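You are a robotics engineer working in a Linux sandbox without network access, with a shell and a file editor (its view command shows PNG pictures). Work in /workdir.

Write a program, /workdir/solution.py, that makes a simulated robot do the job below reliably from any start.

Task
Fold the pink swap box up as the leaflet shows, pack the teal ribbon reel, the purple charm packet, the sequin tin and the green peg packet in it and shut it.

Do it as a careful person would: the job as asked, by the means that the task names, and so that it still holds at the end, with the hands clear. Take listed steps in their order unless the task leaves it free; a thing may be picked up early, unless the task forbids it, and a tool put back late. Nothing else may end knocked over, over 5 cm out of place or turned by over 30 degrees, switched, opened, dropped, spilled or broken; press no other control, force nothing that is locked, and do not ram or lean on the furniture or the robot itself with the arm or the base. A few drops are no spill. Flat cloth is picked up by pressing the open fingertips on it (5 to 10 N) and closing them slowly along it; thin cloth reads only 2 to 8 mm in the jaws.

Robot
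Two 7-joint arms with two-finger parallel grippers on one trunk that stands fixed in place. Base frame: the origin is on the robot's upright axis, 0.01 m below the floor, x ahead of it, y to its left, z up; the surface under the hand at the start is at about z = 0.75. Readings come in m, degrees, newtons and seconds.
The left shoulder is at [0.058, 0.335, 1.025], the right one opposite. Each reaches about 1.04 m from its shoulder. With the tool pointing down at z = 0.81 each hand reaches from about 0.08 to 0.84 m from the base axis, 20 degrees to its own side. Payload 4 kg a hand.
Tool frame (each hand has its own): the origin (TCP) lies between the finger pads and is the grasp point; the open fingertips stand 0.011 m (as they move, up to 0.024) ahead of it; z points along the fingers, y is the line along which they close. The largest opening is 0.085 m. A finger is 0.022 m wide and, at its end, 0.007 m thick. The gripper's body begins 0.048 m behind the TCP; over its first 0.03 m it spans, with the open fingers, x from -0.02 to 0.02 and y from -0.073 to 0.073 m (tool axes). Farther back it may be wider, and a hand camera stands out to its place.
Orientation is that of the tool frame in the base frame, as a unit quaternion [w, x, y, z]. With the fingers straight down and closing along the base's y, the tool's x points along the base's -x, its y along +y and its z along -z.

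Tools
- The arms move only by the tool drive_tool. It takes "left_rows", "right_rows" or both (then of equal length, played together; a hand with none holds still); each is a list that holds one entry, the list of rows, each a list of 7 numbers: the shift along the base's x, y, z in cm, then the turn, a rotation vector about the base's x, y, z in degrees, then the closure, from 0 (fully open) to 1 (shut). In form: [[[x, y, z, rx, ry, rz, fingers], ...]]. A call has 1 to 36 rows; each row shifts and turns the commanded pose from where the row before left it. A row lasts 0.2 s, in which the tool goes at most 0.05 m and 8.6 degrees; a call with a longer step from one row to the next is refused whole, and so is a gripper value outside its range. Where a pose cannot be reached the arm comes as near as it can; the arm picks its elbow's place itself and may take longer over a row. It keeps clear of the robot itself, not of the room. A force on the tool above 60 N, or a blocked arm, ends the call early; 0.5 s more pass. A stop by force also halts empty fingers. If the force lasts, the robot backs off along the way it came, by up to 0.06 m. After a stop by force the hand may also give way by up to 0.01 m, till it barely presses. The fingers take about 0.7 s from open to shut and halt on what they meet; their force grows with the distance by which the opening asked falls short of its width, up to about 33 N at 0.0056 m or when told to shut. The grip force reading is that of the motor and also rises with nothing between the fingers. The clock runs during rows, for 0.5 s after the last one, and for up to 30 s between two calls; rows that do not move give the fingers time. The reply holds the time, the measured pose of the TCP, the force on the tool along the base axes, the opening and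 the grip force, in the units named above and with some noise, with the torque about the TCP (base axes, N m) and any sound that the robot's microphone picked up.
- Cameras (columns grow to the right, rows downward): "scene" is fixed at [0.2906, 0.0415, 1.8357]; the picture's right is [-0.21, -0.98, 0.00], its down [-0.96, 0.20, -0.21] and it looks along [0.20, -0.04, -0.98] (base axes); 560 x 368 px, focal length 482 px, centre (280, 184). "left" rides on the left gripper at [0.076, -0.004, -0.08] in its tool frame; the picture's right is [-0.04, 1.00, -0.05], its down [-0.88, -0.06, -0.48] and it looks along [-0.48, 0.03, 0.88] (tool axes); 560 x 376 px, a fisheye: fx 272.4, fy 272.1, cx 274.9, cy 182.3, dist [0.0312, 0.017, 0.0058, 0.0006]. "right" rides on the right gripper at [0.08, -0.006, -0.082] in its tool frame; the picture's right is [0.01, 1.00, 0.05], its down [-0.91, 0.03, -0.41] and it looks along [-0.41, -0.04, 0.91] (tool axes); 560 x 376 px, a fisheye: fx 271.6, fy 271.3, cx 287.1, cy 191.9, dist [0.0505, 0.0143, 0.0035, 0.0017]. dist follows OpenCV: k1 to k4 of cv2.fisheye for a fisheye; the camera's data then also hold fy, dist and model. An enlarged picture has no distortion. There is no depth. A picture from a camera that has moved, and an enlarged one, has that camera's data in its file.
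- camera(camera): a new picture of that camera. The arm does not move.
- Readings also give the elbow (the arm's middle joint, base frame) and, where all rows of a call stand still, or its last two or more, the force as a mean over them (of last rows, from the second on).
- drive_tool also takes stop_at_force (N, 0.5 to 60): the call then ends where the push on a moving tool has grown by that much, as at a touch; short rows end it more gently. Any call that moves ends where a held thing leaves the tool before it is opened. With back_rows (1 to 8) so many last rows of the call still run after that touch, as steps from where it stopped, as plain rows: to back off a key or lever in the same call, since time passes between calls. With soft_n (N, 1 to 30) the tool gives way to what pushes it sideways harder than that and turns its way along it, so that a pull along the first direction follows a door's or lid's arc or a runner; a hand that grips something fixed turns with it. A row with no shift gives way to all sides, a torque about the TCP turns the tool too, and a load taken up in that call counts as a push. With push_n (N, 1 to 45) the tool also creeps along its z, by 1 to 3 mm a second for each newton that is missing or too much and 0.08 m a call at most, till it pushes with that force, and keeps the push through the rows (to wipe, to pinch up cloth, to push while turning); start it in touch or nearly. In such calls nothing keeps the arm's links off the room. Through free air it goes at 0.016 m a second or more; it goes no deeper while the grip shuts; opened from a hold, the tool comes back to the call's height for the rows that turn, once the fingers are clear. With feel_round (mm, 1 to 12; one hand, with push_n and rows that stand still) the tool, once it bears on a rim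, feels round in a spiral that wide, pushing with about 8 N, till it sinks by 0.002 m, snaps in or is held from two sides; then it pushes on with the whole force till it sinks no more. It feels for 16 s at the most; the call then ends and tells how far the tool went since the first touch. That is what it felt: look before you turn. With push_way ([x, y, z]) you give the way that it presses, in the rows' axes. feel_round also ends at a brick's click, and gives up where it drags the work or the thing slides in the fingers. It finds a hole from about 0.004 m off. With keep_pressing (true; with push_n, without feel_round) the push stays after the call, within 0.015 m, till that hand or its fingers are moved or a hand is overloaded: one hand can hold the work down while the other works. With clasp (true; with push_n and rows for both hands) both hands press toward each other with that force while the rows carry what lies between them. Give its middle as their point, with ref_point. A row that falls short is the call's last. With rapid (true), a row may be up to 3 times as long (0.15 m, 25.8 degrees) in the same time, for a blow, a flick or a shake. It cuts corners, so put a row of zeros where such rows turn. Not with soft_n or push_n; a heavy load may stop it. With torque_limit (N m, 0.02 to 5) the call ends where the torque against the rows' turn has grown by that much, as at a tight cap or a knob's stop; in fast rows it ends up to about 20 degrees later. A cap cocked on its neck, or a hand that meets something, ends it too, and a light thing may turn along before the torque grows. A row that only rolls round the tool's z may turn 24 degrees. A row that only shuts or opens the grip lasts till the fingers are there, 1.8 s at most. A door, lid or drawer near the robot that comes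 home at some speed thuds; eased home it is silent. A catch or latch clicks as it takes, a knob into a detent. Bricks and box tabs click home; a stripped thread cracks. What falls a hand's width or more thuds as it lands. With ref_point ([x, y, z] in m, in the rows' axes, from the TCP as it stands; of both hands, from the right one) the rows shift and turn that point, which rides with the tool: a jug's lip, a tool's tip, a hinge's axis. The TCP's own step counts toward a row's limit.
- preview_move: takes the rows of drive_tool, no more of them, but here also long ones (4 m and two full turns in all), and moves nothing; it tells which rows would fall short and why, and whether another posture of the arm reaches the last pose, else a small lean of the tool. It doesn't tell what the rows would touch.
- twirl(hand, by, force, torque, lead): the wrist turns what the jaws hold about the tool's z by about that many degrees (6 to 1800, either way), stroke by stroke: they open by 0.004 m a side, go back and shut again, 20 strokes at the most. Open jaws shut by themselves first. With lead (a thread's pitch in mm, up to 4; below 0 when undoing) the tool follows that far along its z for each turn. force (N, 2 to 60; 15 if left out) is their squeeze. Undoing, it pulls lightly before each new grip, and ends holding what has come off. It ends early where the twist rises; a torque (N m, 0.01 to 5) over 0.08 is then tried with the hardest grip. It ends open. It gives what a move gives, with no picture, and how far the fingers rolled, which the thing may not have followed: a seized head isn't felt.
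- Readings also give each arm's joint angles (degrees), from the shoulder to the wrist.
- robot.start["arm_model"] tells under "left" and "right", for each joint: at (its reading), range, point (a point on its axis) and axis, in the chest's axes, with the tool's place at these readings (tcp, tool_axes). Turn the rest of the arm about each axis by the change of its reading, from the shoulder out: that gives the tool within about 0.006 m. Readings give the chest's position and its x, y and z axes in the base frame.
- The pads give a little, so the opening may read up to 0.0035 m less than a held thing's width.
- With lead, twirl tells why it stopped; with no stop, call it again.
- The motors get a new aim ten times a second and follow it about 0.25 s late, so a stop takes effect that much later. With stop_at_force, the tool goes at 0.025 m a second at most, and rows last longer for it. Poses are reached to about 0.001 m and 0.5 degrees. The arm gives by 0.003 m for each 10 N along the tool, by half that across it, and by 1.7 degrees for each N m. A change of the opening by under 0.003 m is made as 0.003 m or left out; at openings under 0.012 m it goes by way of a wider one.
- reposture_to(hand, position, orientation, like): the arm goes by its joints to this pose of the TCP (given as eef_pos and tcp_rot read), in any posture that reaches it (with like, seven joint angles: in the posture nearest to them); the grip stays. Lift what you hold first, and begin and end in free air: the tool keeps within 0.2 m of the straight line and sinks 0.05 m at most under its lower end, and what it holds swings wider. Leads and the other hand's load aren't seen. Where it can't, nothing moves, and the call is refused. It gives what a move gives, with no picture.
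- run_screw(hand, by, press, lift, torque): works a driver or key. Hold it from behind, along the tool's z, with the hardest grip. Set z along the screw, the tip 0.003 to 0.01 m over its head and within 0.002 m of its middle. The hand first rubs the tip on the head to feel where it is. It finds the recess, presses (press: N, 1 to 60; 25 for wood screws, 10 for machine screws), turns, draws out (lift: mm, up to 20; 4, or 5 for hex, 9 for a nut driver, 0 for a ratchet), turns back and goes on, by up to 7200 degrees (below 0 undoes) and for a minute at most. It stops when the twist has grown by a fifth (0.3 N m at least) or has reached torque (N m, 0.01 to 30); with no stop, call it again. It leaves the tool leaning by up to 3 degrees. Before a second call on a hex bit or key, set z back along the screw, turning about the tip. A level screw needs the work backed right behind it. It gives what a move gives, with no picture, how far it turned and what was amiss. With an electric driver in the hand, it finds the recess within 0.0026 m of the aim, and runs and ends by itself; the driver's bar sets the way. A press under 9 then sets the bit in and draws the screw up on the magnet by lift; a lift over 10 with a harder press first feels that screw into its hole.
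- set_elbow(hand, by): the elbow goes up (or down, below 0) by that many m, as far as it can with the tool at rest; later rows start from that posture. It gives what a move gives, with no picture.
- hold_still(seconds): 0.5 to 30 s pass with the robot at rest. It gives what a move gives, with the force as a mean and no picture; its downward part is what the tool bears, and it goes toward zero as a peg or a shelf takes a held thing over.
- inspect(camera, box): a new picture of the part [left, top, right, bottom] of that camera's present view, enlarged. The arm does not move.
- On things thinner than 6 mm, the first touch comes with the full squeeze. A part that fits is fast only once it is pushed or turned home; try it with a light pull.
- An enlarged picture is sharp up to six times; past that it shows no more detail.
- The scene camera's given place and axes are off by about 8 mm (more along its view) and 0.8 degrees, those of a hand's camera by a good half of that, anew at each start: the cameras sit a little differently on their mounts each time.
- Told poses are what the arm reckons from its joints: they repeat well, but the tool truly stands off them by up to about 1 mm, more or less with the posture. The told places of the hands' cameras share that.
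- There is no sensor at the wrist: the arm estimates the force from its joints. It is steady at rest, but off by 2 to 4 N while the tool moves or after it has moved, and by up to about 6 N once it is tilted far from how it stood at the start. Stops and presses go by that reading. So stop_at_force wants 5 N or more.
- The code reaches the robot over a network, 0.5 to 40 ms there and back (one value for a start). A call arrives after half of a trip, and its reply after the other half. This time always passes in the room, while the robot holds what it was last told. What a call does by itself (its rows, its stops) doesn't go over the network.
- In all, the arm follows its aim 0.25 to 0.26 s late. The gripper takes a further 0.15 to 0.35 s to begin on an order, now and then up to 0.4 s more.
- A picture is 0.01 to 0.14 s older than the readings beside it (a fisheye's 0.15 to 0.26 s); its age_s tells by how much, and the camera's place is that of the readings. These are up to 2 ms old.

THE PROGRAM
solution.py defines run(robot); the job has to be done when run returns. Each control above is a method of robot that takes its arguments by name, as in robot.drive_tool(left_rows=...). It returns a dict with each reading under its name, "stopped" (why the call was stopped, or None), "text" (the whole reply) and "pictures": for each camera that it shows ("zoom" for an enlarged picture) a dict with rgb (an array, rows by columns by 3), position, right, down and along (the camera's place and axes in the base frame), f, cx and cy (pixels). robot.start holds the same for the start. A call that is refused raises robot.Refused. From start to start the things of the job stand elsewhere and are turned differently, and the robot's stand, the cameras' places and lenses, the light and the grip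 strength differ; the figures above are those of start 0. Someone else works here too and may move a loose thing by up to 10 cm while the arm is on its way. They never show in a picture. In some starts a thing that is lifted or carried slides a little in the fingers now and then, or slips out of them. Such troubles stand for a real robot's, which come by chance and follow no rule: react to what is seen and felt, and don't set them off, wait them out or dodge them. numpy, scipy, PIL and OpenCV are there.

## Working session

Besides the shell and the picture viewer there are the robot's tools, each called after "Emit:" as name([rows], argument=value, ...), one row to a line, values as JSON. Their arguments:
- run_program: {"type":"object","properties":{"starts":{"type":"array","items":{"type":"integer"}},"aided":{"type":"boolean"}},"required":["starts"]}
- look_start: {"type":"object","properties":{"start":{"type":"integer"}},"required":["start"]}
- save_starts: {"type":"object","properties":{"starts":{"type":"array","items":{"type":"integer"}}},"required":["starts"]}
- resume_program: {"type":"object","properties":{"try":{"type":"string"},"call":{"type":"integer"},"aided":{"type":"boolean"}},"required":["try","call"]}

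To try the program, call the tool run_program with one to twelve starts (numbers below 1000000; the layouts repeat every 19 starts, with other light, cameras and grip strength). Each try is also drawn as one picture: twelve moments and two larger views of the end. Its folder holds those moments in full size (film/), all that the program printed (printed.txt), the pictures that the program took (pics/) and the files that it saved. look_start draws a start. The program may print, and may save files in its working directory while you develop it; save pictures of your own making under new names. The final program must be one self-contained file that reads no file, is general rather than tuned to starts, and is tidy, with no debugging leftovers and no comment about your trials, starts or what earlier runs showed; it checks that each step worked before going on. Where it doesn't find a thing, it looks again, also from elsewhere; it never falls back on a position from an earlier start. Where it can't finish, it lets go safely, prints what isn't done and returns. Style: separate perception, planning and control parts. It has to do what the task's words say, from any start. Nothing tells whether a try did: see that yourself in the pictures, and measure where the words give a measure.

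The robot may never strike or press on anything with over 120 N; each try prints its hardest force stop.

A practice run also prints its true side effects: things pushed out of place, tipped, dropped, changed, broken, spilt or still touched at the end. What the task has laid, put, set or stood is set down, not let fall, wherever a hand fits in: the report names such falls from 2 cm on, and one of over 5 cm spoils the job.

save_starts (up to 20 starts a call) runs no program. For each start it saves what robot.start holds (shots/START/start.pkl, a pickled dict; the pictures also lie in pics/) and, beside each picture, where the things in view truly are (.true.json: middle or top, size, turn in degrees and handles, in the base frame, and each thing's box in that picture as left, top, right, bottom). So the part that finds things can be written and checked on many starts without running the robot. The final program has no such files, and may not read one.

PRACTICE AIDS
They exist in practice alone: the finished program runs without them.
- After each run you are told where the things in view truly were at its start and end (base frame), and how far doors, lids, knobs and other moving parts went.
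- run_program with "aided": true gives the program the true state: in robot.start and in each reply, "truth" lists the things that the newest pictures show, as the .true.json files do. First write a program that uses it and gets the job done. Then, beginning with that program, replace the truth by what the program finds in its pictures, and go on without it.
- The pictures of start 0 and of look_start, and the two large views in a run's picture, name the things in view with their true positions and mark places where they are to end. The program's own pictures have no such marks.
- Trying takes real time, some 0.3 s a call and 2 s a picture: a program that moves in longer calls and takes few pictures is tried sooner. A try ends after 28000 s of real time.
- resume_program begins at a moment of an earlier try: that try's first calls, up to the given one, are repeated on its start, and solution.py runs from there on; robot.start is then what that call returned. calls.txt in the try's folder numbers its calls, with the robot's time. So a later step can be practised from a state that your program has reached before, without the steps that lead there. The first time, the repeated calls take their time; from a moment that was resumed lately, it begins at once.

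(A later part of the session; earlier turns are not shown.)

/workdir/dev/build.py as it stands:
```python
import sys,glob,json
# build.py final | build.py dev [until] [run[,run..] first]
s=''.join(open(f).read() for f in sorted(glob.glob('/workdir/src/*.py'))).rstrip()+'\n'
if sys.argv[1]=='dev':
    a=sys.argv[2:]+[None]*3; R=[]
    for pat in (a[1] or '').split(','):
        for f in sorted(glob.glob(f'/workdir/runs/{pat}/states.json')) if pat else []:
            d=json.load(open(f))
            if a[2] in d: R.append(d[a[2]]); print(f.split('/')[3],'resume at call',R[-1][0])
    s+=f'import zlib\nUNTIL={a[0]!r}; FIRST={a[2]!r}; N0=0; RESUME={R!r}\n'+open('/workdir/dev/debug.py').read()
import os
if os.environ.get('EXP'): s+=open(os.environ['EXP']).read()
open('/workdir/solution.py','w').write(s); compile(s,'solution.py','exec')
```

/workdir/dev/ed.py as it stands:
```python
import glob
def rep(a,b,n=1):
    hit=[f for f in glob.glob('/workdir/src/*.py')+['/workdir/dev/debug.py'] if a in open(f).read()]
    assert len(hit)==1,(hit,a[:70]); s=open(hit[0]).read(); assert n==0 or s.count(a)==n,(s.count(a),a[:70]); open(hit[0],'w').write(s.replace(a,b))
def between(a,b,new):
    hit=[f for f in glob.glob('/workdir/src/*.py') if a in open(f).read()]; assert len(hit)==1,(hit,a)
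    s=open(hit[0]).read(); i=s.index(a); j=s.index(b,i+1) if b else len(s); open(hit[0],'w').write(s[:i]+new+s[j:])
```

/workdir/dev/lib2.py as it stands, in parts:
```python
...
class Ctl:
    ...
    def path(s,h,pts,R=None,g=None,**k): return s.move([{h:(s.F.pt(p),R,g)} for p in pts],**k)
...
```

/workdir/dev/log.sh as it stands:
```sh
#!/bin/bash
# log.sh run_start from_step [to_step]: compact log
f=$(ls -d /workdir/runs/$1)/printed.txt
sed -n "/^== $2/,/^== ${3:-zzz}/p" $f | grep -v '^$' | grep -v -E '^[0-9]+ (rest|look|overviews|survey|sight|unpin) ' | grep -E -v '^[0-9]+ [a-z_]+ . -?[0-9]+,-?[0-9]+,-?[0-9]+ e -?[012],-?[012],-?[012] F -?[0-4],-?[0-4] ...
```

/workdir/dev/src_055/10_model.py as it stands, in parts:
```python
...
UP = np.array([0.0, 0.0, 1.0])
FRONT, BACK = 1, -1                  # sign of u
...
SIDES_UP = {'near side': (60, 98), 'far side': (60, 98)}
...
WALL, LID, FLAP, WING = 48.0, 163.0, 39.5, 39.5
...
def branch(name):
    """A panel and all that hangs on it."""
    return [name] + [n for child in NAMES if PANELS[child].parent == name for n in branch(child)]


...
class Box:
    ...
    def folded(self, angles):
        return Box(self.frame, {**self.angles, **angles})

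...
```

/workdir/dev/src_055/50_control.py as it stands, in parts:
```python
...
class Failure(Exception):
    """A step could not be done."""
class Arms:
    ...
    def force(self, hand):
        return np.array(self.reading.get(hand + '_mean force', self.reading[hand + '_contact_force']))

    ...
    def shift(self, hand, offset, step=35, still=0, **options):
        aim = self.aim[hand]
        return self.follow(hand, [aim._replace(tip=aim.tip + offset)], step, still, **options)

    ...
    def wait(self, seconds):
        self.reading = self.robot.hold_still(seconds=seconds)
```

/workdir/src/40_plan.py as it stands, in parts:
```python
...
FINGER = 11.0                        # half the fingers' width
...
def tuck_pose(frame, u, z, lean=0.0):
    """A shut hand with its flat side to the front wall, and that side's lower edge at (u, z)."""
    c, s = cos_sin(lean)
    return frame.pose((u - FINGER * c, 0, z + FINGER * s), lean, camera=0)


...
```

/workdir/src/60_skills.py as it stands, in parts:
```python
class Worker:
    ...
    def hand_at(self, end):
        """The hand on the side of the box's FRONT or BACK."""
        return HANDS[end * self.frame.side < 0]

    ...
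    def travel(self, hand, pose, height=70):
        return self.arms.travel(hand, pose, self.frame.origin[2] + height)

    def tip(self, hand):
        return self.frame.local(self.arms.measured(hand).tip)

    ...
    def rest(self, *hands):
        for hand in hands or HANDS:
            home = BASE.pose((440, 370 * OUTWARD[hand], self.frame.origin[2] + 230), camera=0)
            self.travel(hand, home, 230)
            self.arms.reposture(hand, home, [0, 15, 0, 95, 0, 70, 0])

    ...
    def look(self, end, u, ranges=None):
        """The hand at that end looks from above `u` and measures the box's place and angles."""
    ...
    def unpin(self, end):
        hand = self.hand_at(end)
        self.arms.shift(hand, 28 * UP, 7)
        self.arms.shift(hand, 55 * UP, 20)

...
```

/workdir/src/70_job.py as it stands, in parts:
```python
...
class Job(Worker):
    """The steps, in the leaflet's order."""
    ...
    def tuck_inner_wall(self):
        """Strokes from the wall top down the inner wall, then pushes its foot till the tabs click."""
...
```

```bash
cd /workdir && dev/log.sh 059_start7 raise_front_wall lock_inner_wall | cut -c1-170 | head -50; diff <(sed -n '/def raise_front_wall/,/def pinches_card/p' src/70_job.py) <(sed -n '/def raise_front_wall/,/def swing_lid/p' dev/src_055/70_job.py)
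```

```text
== raise_front_wall 163 t 359.3
167 pin r -25,0,3 e 0,0,15 F -6,8,26  [4 3 0 y0] 
168 pin r -25,0,4 e 3,-5,16 F 0,2,24  [4 3 0 y0] 
170 LOOK fit 0.57 [0 1 0 y0] moved 5 
173 trace l 45,105,36 e 0,0,0 F 2,0,1  [0 1 0 y0] NS=92
176 trace l 45,-105,38 e 0,0,2 F 0,4,0  [0 1 0 y0] FS=90
179 trace l 193,0,0 e 14,0,1 F 22,0,4  [-6 0 0 y0] 
180 trace l 156,0,33 e 2,0,2 F 6,-1,3  [-12 -1 0 y0] inner=60 top=12
181 trace l 205,0,32 e -1,0,0 F 0,1,1  [-10 -1 0 y0] inner=27 top=1
183 LOOK fit 0.44 [-2 2 0 y-1] moved 8 inner 29/27
187 trace l 64,0,86 e -1,0,2 F 2,2,6 g36.0/0  [-1 2 0 y-1] inner=53 top=11 front=76 FFE=88 FS=85
188 trace l 160,0,75 e 0,0,0 F -2,0,1 g36.0/0  [-1 2 0 y-1] inner=27 top=1 front=37 FFE=82
190 LOOK fit 0.45 [-1 -1 0 y-1] moved 3 front 40/37 inner 25/27
== fold_wall_top 190 t 417.5
193 trace l 115,1,60 e -1,1,0 F 3,0,-1  [-1 -1 0 y-1] front=69 FFE=86
194 trace l 74,-1,53 e -7,-1,18 F 0,7,32  [-1 -1 0 y-1] inner=34 top=68 front=90 NFE=90 FFE=95
== lock_inner_wall 194 t 429.8
8c8
<             self.lift_edge(FRONT, FRONT_END, 46)
---
>             self.lift_edge(FRONT, FRONT_END)
23,26c23,25
<         for attempt in range(7):
<             self.trace(hand, tuck_pose, [
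<                 (107, 63, 15), (93, 62, 10), (90, 57), (87, 53), (92, 55), (92, 35 - attempt)], 5)
<             if self.tip(hand)[2] < WALL + 4.2 + 0.3 * attempt:
---
>         for _ in range(7):
>             self.trace(hand, tuck_pose, [(107, 63, 15), (93, 62, 10), (90, 57), (87, 53), (92, 55), (92, 35)], 5)
>             if self.tip(hand)[2] < WALL + 5.5:
31,36c30,35
<     def tuck_inner_wall(self):
<         """Strokes from the wall top down the inner wall, then pushes its foot till the tabs click."""
<         arms, hand = self.arms, self.hand_at(FRONT)
<         self.trace(hand, tuck_pose, [(82, 40)], 4)
<         arms.wait(8)
<         self.trace(hand, tuck_pose, [(76, 46), (71, 42), (68, 33, -2), (66, 22, -4), (67, 12, -6)], 4)
---
>     def lock_inner_wall(self):
>         """Swings the inner wall down, then pushes on its foot till both tabs click into the floor."""
>         arms, hand, holder = self.arms, self.hand_at(FRONT), self.hand_at(BACK)
>         arms.clicks = 0
>         arms.shift(holder, np.clip((arms.force(holder)[2] - 34) / 1.6, -7, 0) * UP, 4)
>         self.trace(hand, tuck_pose, [(90, 53), (45, 52), (43, 42), (44, 32), (47, 22, -2), (49, 14, -4)], 5)
38c37
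<             self.trace(hand, tuck_pose, [(69, 6, -6), (reach, 10, -6)], 4, still=2)
---
>             self.trace(hand, tuck_pose, [(52, 8, -6), (58, 6, -6), (65, 6, -6), (reach, 10, -6)], 4, still=2)
43c42
<             if arms.clicks >= 2 or foot > reach - 1:
---
>             if arms.clicks >= 2:
47a47,51
>         self.box = self.box.folded(dict.fromkeys([*branch('front'), 'near front ear', 'far front ear'], 90))
>         if self.look(FRONT, 150, {**SIDES_UP, 'front': (40, 100)})['front'] < 80 or not arms.clicks:
>             raise Failure('the inner wall is not locked')
>         self.unpin(BACK)
>         self.rest()
49,65c53
<     def lock_inner_wall(self):
<         arms, hand, holder = self.arms, self.hand_at(FRONT), self.hand_at(BACK)
<         arms.shift(holder, np.clip((arms.force(holder)[2] - 34) / 1.6, -7, 0) * UP, 4)
<         arms.clicks = 0
<         for clicks in (2, 2, 1, 1):
<             self.tuck_inner_wall()
<             self.box = self.box.folded(dict.fromkeys([*branch('front'), 'near front ear', 'far front ear'], 90))
<             if self.look(FRONT, 150, {**SIDES_UP, 'front': (10, 100)})['front'] < 80:
<                 arms.clicks = 0
<             if arms.clicks >= clicks:
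<                 self.unpin(BACK)
<                 return self.rest()
<             self.travel(hand, tuck_pose(self.frame, 190, 22, 15))
<             self.trace(hand, tuck_pose, [(140, 22, 15), (122, 34, 15), (106, 44, 15), (96, 51), (80, 51)], 5)
<         raise Failure('the inner wall is not locked')
< 
<     def pinches_card(self, hand):
---
>     def swing_lid(self, bend, depth, seconds, back_to):
```

```bash
cd /workdir && for d in runs/055_* runs/059_*; do echo -n "$(basename $d) "; sed -n '/^== fold_wall_top/,/^== lock_inner/p' $d/printed.txt | tail -2 | head -1 | cut -c1-130; done
cat > /tmp/e.py <<'EOF'
import sys; sys.path.insert(0,'/workdir/dev')
from ed import *
between('    def tuck_inner_wall(self):','    def pinches_card','''    def stroke_inner_wall_down(self):
        """Strokes from the wall top down the inner wall.  Returns the u of its foot, or None."""
        hand = self.hand_at(FRONT)
        self.trace(hand, tuck_pose, [(82, 40)], 4)
        self.arms.wait(8)
        for u in (68, 62, 56):       # further in, should the finger still be on the wall top
            self.trace(hand, tuck_pose, [(u + 8, 46), (u + 3, 42), (u, 33, -2)], 4)
            if self.tip(hand)[2] < WALL - 4:
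                self.trace(hand, tuck_pose, [(u - 2, 22, -4), (u - 4, 12, -6)], 4)
                return u + 2
            self.trace(hand, tuck_pose, [(u + 4, 53)], 4)
        return None

    def push_tabs_home(self, foot):
        """Pushes the inner wall's foot till its tabs click.  Returns its u, or None if it got away."""
        arms, hand = self.arms, self.hand_at(FRONT)
        for reach in (97, 101, 105, 109):
            self.trace(hand, tuck_pose, [(foot - 9, 5, -6), (foot - 4, 6, -6), (reach, 10, -6)], 4, still=2)
            if self.tip(hand)[0] + FINGER > reach - 3:
                return None
            for z in (-2, 14, -2):
                if arms.clicks < 2:
                    self.trace(hand, tuck_pose, [(reach, z, -6)], 4, still=1)
            foot = self.tip(hand)[0] + FINGER
            if arms.clicks >= 2:
                break
        return foot

    def catch_front_wall(self):
        """Pushes a front wall that has sprung open upright again, and gets back on its top."""
        hand = self.hand_at(FRONT)
        self.travel(hand, tuck_pose(self.frame, 190, 12, 15))
        self.trace(hand, tuck_pose, [(150, 12, 15), (139, 25, 15), (124, 35, 15), (110, 37, 15)], 5)
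        self.arms.wait(8)
        self.trace(hand, tuck_pose, [(111, 52, 15), (97, 54, 15), (90, 56), (87, 53), (92, 35)], 5)

    def lock_inner_wall(self):
        arms, hand, holder = self.arms, self.hand_at(FRONT), self.hand_at(BACK)
        arms.shift(holder, np.clip((arms.force(holder)[2] - 34) / 1.6, -7, 0) * UP, 4)
        arms.clicks = 0
        for clicks in (2, 2, 1, 1):
            foot = self.stroke_inner_wall_down()
            foot = foot and self.push_tabs_home(foot)
            if foot:
                self.trace(hand, tuck_pose, [(foot - 12, 7, -6), (foot - 14, 62), (foot + 12, 62)], 8)
                self.trace(hand, tuck_pose, [(foot + 12, 41)], 4, still=2)
            else:
                self.trace(hand, tuck_pose, [(60, self.tip(hand)[2] + 5)], 8)
            arms.shift(hand, 30 * UP, 8)
            self.box = self.box.folded(dict.fromkeys([*branch('front'), 'near front ear', 'far front ear'], 90))
            if self.look(FRONT, 150, {**SIDES_UP, 'front': (10, 100)})['front'] < 80:
                arms.clicks = 0
            if arms.clicks >= clicks:
                self.unpin(BACK)
                return self.rest()
            self.catch_front_wall()
        raise Failure('the inner wall is not locked')

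''')
EOF
python3 /tmp/e.py
cat > dev/x3.py <<'EOF'

_tr=Job.trace
def trace(self,hand,mk,rows,step,**o):
    if rows[0]==(76,46) and not hasattr(self,'once'):
        self.once=1; rows=[(90, 53), (90,80), (30,80), (45, 52), (43, 42), (44, 32)]
    elif rows[0] in [(76,46),(111,52,15),(150,12,15)]:
        for r in rows[:-1]: _tr(self,hand,mk,[r],step,**o)
        rows=rows[-1:]
    return _tr(self,hand,mk,rows,step,**o)
Job.trace=trace
EOF
EXP=dev/x3.py python3 dev/build.py dev raise_back_wall '059_start5' fold_wall_top
```

```text
055_start1 193 trace l 76,0,51 e -5,0,16 F 0,7,30  [0 -1 0 y0] top=91 front=88 NFE=90 NS=89 FFE=90
055_start10 170 trace r 75,1,51 e -6,1,16 F -2,8,33  [0 0 0 y-1] front=90 top=86 NFE=90 FS=89 FFE=94
055_start15 199 trace l 80,0,51 e -1,0,16 F 3,9,32  [0 1 0 y0] inner=16 top=92 front=78 FS=90
055_start17 193 trace l 76,0,51 e -5,0,16 F 0,5,32  [-1 -1 0 y0] front=87 top=93 FS=89 FFE=89
055_start2 164 trace l 78,0,51 e -3,0,16 F 1,6,33  [0 -1 1 y0] top=93 NFE=90 front=88 FFE=90 NS=89 FS=89
055_start3 186 trace l 75,0,52 e -6,0,17 F -1,6,29  [-1 -2 1 y0] NFE=96 NS=89 top=84 front=91 FS=89 FFE=96
059_start11 178 trace l 76,-1,51 e -5,-1,16 F 0,6,27  [-1 0 1 y0] FFE=89 top=92 front=87 NFE=89 FS=89
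059_start4 178 trace l 77,0,51 e -4,0,16 F 0,5,34  [0 1 0 y0] top=94 FFE=89 front=87 FS=89
059_start5 194 trace l 75,1,52 e -6,1,17 F 1,9,34  [0 0 0 y0] inner=32 top=77 front=89 FFE=93 NFE=90 FS=87
059_start6 193 trace l 76,1,51 e -5,1,16 F 0,7,36  [0 0 1 y0] top=93 front=88 FFE=90 NFE=90
059_start7 194 trace l 74,-1,53 e -7,-1,18 F 0,7,32  [-1 -1 0 y-1] inner=34 top=68 front=90 NFE=90 FFE=95
059_start8 183 trace r 80,-1,51 e -1,-1,16 F 2,7,31  [-1 1 0 y0] inner=19 top=90 front=75 NS=90 FS=90
059_start9 182 trace l 77,-1,51 e -4,-1,16 F -1,9,30  [0 2 0 y1] inner=24 top=90 front=84 FS=90
059_start5 resume at call 190
```

Emit:
resume_program(try="059_start5", call=190, aided=true)

```text
start 5: the program ran to its end; ended at 533 s after 48 calls; force stops 0; side effects: none; picture: runs/064_start5/film.png
truly, at the start (base frame, m): pink swap box middle [0.493, 0.102, 0.733], turned -159.0 degrees; teal ribbon reel middle [0.634, 0.286, 0.741], turned 174.0 degrees; pink swap box inside top [0.494, 0.1, 0.734], turned -159.0 degrees; purple charm packet middle [0.834, 0.324, 0.74], turned -97.0 degrees; sequin tin middle [0.363, -0.269, 0.741], turned 164.0 degrees; green peg packet middle [0.373, -0.128, 0.74], turned 5.0 degrees; pink swap box right lid wing middle [0.482, -0.137, 0.733], turned to 0.0 degrees (shut 90.0, open 0.0); pink swap box lid flap middle [0.606, -0.195, 0.733], turned to 0.0 degrees (shut 90.0, open 0.0); pink swap box lid middle [0.57, -0.1, 0.733], turned to 0.0 degrees (shut 90.0, open 0.0); pink swap box inner wall middle [0.434, 0.256, 0.733], turned to 0.0 degrees (shut 90.0, open 0.0); pink swap box wall top middle [0.444, 0.231, 0.733], turned to -0.0 degrees (shut 90.0, open 0.0); pink swap box front wall middle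 [0.453, 0.205, 0.733], turned to -0.0 degrees (shut 90.0, open 0.0); pink swap box left front ear middle [0.551, 0.244, 0.733], turned to -0.0 degrees (shut 90.0, open 0.0); pink swap box right back ear middle [0.434, -0.039, 0.733], turned to 0.0 degrees (shut 90.0, open 0.0); pink swap box right front ear middle [0.354, 0.169, 0.733], turned to -0.0 degrees (shut 90.0, open 0.0); pink swap box back wall middle [0.533, -0.002, 0.733], turned to -0.0 degrees (shut 90.0, open 0.0)
truly, at the end (base frame, m): pink swap box middle [0.453, 0.037, 0.733], turned -177.0 degrees; teal ribbon reel middle [0.498, 0.448, 0.741], turned 179.0 degrees; pink swap box inside top [0.453, 0.036, 0.734], turned -177.0 degrees; purple charm packet middle [0.834, 0.324, 0.74], turned -97.0 degrees; sequin tin middle [0.342, -0.453, 0.741], turned 152.0 degrees; green peg packet middle [0.46, -0.452, 0.74], turned 0.0 degrees; pink swap box lid flap middle [0.467, -0.28, 0.733], turned to 0.0 degrees (shut 90.0, open 0.0); pink swap box lid middle [0.463, -0.179, 0.733], turned to -0.0 degrees (shut 90.0, open 0.0); pink swap box right lid wing middle [0.367, -0.186, 0.733], turned to 0.0 degrees (shut 90.0, open 0.0); pink swap box wall top middle [0.45, 0.121, 0.781], turned to 88.4 degrees (shut 90.0, open 0.0); pink swap box front wall middle [0.45, 0.124, 0.757], turned to 89.4 degrees (shut 90.0, open 0.0); pink swap box left lid wing middle [0.558, -0.178, 0.733], turned to 0.0 degrees (shut 90.0, open 0.0); pink swap box inner wall middle [0.45, 0.117, 0.757], turned to 90.7 degrees (shut 90.0, open 0.0); pink swap box left front ear middle [0.501, 0.123, 0.756], turned to 89.6 degrees (shut 90.0, open 0.0); pink swap box back wall middle [0.458, -0.073, 0.733], turned to 0.0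 degrees (shut 90.0, open 0.0); pink swap box right back ear middle [0.403, -0.05, 0.756], turned to 85.6 degrees (shut 90.0, open 0.0)
truly, parts that move: pink swap box right lid wing turns from 90 (shut) to 0 (open) degrees: 0 at the start, 0 to 0 on the way, 0 at the end; pink swap box lid flap turns from 90 (shut) to 0 (open) degrees: 0 at the start, 0 to 0 on the way, 0 at the end; pink swap box lid turns from 90 (shut) to 0 (open) degrees: 0 at the start, 0 to 0 on the way, -0 at the end; pink swap box inner wall turns from 90 (shut) to 0 (open) degrees: 0 at the start, 0 to 108.5 on the way, 90.7 at the end; pink swap box wall top turns from 90 (shut) to 0 (open) degrees: -0 at the start, -0 to 93.7 on the way, 88.4 at the end; pink swap box front wall turns from 90 (shut) to 0 (open) degrees: -0 at the start, -0 to 90.5 on the way, 89.4 at the end; pink swap box left front ear turns from 90 (shut) to 0 (open) degrees: -0 at the start, -0 to 106.6 on the way, 89.6 at the end; pink swap box right back ear turns from 90 (shut) to 0 (open) degrees: 0 at the start, 0 to 85.7 on the way, 85.6 at the end
```

```bash
cd /workdir && grep -v '^$' runs/064_start5/printed.txt | grep -v -E ' (rest|look) ' | cut -c1-150
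```

```text
== fold_wall_top 190 t 414.2
191 fold_wall l 189,1,70 e 0,1,0 F 0,-3,-1  [0 0 0 y0] NBE=86 FBE=85 NS=92 FS=86 inner=29 NFE=88 FFE=80 front=36
192 fold_wall l 189,1,50 e 0,1,-1 F 2,0,-1  [0 0 0 y0] 
193 trace l 116,2,60 e -1,2,-1 F 3,0,-3  [0 0 0 y0] FS=84 FFE=86 front=70 top=2
194 trace l 75,0,52 e -6,0,17 F 2,8,36  [0 0 0 y0] FS=87 inner=34 NFE=90 FFE=94 front=90 top=73
195 trace l 80,1,60 e -1,1,0 F 2,0,1  [0 0 0 y0] FFE=89 front=84 top=49
196 trace l 80,1,50 e -1,1,16 F 6,8,36  [0 0 0 y0] FS=90 inner=22 front=72 top=88
== lock_inner_wall 196 t 431.9
197 lock_inne r -28,-1,3 e -1,-6,19 F -7,-1,35  [0 0 0 y0] 
198 trace l 73,1,50 e 2,1,10 F 10,5,24  [0 0 0 y0] FS=92 inner=20 FFE=106 front=80
199 stroke_in   [0 0 0 y0] front=82
200 trace l 32,1,45 e -1,1,13 F 1,-1,-1  [0 0 0 y0] inner=30 NFE=88 FFE=88 front=48 top=51
201 trace l 32,0,32 e -1,0,0 F 2,-1,0  [1 0 0 y0] 
202 trace l 52,0,11 e -1,0,0 F 0,0,1  [1 0 0 y0] 
203 trace l 85,0,10 e -1,0,1 F 0,0,1  [1 0 0 y0] front=39
204 trace l 48,1,15 e -1,1,1 F 1,0,0  [1 0 0 y0] 
205 lock_inne l 48,2,44 e -1,2,-1 F 3,0,-1  [1 0 0 y0] 
207 LOOK fit 0.51 [0 0 0 y0] moved 1 NS 92/92 FS 93/92 front 40/39
208 catch_fro l 179,0,69 e -1,0,-1 F 0,0,1  [0 0 0 y0] 
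209 catch_fro l 179,0,15 e 0,0,0 F 1,-2,1  [0 0 0 y0] 
210 trace l 140,1,15 e 0,1,0 F 1,-1,1  [0 0 0 y0] 
211 trace l 128,1,28 e 0,1,0 F 3,0,1  [0 0 0 y0] front=48
212 trace l 114,1,37 e 1,1,-1 F 3,0,-1  [0 0 0 y0] front=69
213 trace l 100,0,40 e 0,0,0 F 4,-1,1  [0 0 0 y0] NFE=90 FFE=90 front=88
214 catch_fro   [0 0 0 y0] 
215 trace l 100,1,55 e 0,1,0 F 3,-1,-1  [0 0 0 y0] front=75
216 trace l 86,1,57 e 0,1,0 F 3,-2,0  [0 0 0 y0] top=57
217 trace l 79,1,56 e 0,1,0 F 3,1,1  [0 0 0 y0] inner=34 top=65
218 trace l 75,1,54 e -1,1,1 F 1,-2,3  [0 0 0 y0] front=78 top=67
219 trace l 77,1,50 e -4,1,15 F 0,6,31  [0 0 0 y0] inner=23 front=75 top=88
220 trace l 74,1,50 e 3,1,10 F 9,4,22  [0 0 0 y0] inner=26 NFE=95 front=78 top=86
221 stroke_in   [0 0 0 y0] inner=32 front=82
222 trace l 65,0,48 e 0,0,2 F 2,-2,4  [0 0 0 y0] inner=37 NFE=89 top=83
223 trace l 59,1,45 e -1,1,3 F 2,-1,8  [0 0 0 y0] inner=42 top=80
224 trace l 55,1,36 e -2,1,3 F 1,0,6  [0 0 0 y0] inner=57 front=86 top=82
225 trace l 52,2,11 e -1,2,0 F 0,0,1  [0 0 0 y0] inner=64 front=89 top=94
226 trace l 76,2,9 e -11,2,0 F -13,3,0  [8 1 0 y0] inner=108 top=72
   > heard: click, click
227 trace l 76,1,4 e -10,1,7 F -13,3,12  [8 1 0 y0] inner=100 top=81
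228 trace l 88,1,62 e 0,1,0 F 1,0,2  [8 1 0 y0] inner=98
229 trace l 87,2,50 e -1,2,9 F 4,5,21  [8 1 0 y0] inner=91 top=88
230 lock_inne l 88,1,71 e 1,1,0 F 0,2,-1  [8 1 0 y0] 
232 LOOK fit 0.56 [0 1 0 y0] moved 7 NS 91/92 FS 93/92 front 88/89
233 unpin r -35,5,13 e 0,0,0 F 0,-1,0  [-6 5 0 y0] 
234 unpin r -35,5,68 e 0,0,0 F -1,-1,-1  [-6 5 0 y0] 
END NBE=86 FBE=85 back=0 NS=92 FS=92 inner=91 NFE=90 FFE=90 front=89 top=88 flap=0 lid=-0 NW=0 FW=0
```

```bash
cd /workdir && python3 dev/build.py dev && timeout 550 python3 dev/smoke.py 0 2>&1 | tail -5 | cut -c1-200; tail -c 300 solution.py
```

```text
n','w'))
        print('==',step.__name__,PX.n,'t',job.arms.reading['time_s'])
        try: step(job)
        except (Failure,robot.Refused) as e: print('FAIL',step.__name__,e); job.let_go(); break
    print('END',' '.join('%s=%.0f'%(short(n),v) for n,v in PX.angles().items()))
    print('\n'*2500)
```

```bash
cd /workdir && cat dev/smoke.py; timeout 550 python3 dev/smoke.py 0 2>&1 | grep -v '^$' | tail -5 | cut -c1-200
```

```text
# runs solution.py against a kinematic mock with stubbed vision; random failures exercise the retry paths
import sys,io,contextlib,pickle,os,glob,json,random,traceback,numpy as np,cv2
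from scipy.spatial.transform import Rotation as R
os.makedirs('/tmp/smoke',exist_ok=True); os.chdir('/tmp/smoke')
src=open('/workdir/solution.py').read(); P=sorted(glob.glob('/workdir/runs/047_start0/pics/*.png'))[3:9]
class Refused(Exception): pass
class Mock:
    Refused=Refused
    def __init__(s,p):
        s.s=dict(pickle.load(open('/workdir/shots/0/start.pkl','rb')),text='',stopped=None); s.start=dict(s.s); s.k=0; s.p=p; s.c={h:np.array(s.s[h+'_eef_pos']) for h in('left','right')}
    def drive_tool(s,**k):
        for h in s.c:
            for r in k.get(h+'_rows',[[]])[0]:
                json.dumps(r); assert np.linalg.norm(r[:3])<5 and np.linalg.norm(r[3:6])<8.6 and 0<=r[6]<=1,r
                s.c[h]=s.c[h]+np.array(r[:3])/100; q=R.from_rotvec(np.radians(r[3:6]))*R.from_quat(np.roll(s.s[h+'_tcp_rot'],-1))
                s.s[h+'_tcp_rot']=np.roll(q.as_quat(),1); s.s[h+'_eef_pos']=np.maximum(s.c[h],(-9,-9,.7527-.024*q.as_matrix()[2,2])); s.s[h+'_finger_gap']=.085*(1-r[6])+.0028; s.s[h+'_grasp_force']=20
        return dict(s.s,stopped='x' if random.random()<s.p/8 else None,text='heard: click, click')
    def reposture_to(s,hand,position,orientation,like): json.dumps([position,orientation,like]); s.c[hand]=s.s[hand+'_eef_pos']=np.array(position); s.s[hand+'_tcp_rot']=orientation; return dict(s.s)
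    def hold_still(s,seconds): assert .5<=seconds<=30; return dict(s.s)
    def camera(s,camera):
        f=P[s.k] if s.k<6 else P[camera=='right']; s.k+=1; p=json.load(open(f[:-4]+'.json')); p['rgb']=cv2.imread(f)[...,::-1]; return dict(pictures={camera:p},text='')
cache={}
for t in range(int(sys.argv[1]) if len(sys.argv)>1 else 1):
    random.seed(t); p=0 if t==0 else .15; G={}; exec(compile(src,'/workdir/solution.py','exec'),G); pre='_' if '_track' in G else ''
    if t==0 and pre and G['RESUME']: G['RESUME']=None
    def track(views,box,ranges):
        good=lambda n,lo,hi:(min(hi,88) if hi>=80 else 30 if hi>40 else 0) if n!='flap' or hi<80 else 62
        return box.folded({n:good(n,*r) if random.random()>p else random.uniform(*r) for n,r in ranges.items()}),(.7 if random.random()>p else .1)
    G['_track' if pre else 'track_box']=track
    def fi(views,st,name,grid,f=G['_fi' if pre else 'find_item']):
        if grid.shape[1]>400:
            if name not in cache: cache[name]=tuple(f(views,st,name,grid))
            return G['Item'](*cache[name])
        return G['Item'](*cache[name])._replace(place=grid.points.mean((0,1))) if random.random()>p else None
    G['_fi' if pre else 'find_item']=fi
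    o=io.StringIO()
    try:
        with contextlib.redirect_stdout(o): G['run'](Mock(p))
    except Exception: traceback.print_exc(); break
    print(t,[l[:90] for l in o.getvalue().split('\n') if l.startswith(('FAIL','Stopped','Not'))] or 'ok')
```

```bash
cd /workdir && timeout 550 python3 dev/smoke.py 3 2>&1 | grep -v '^$' | tail -8 | cut -c1-200
```

```text
0 ok
1 ok
2 ok
```

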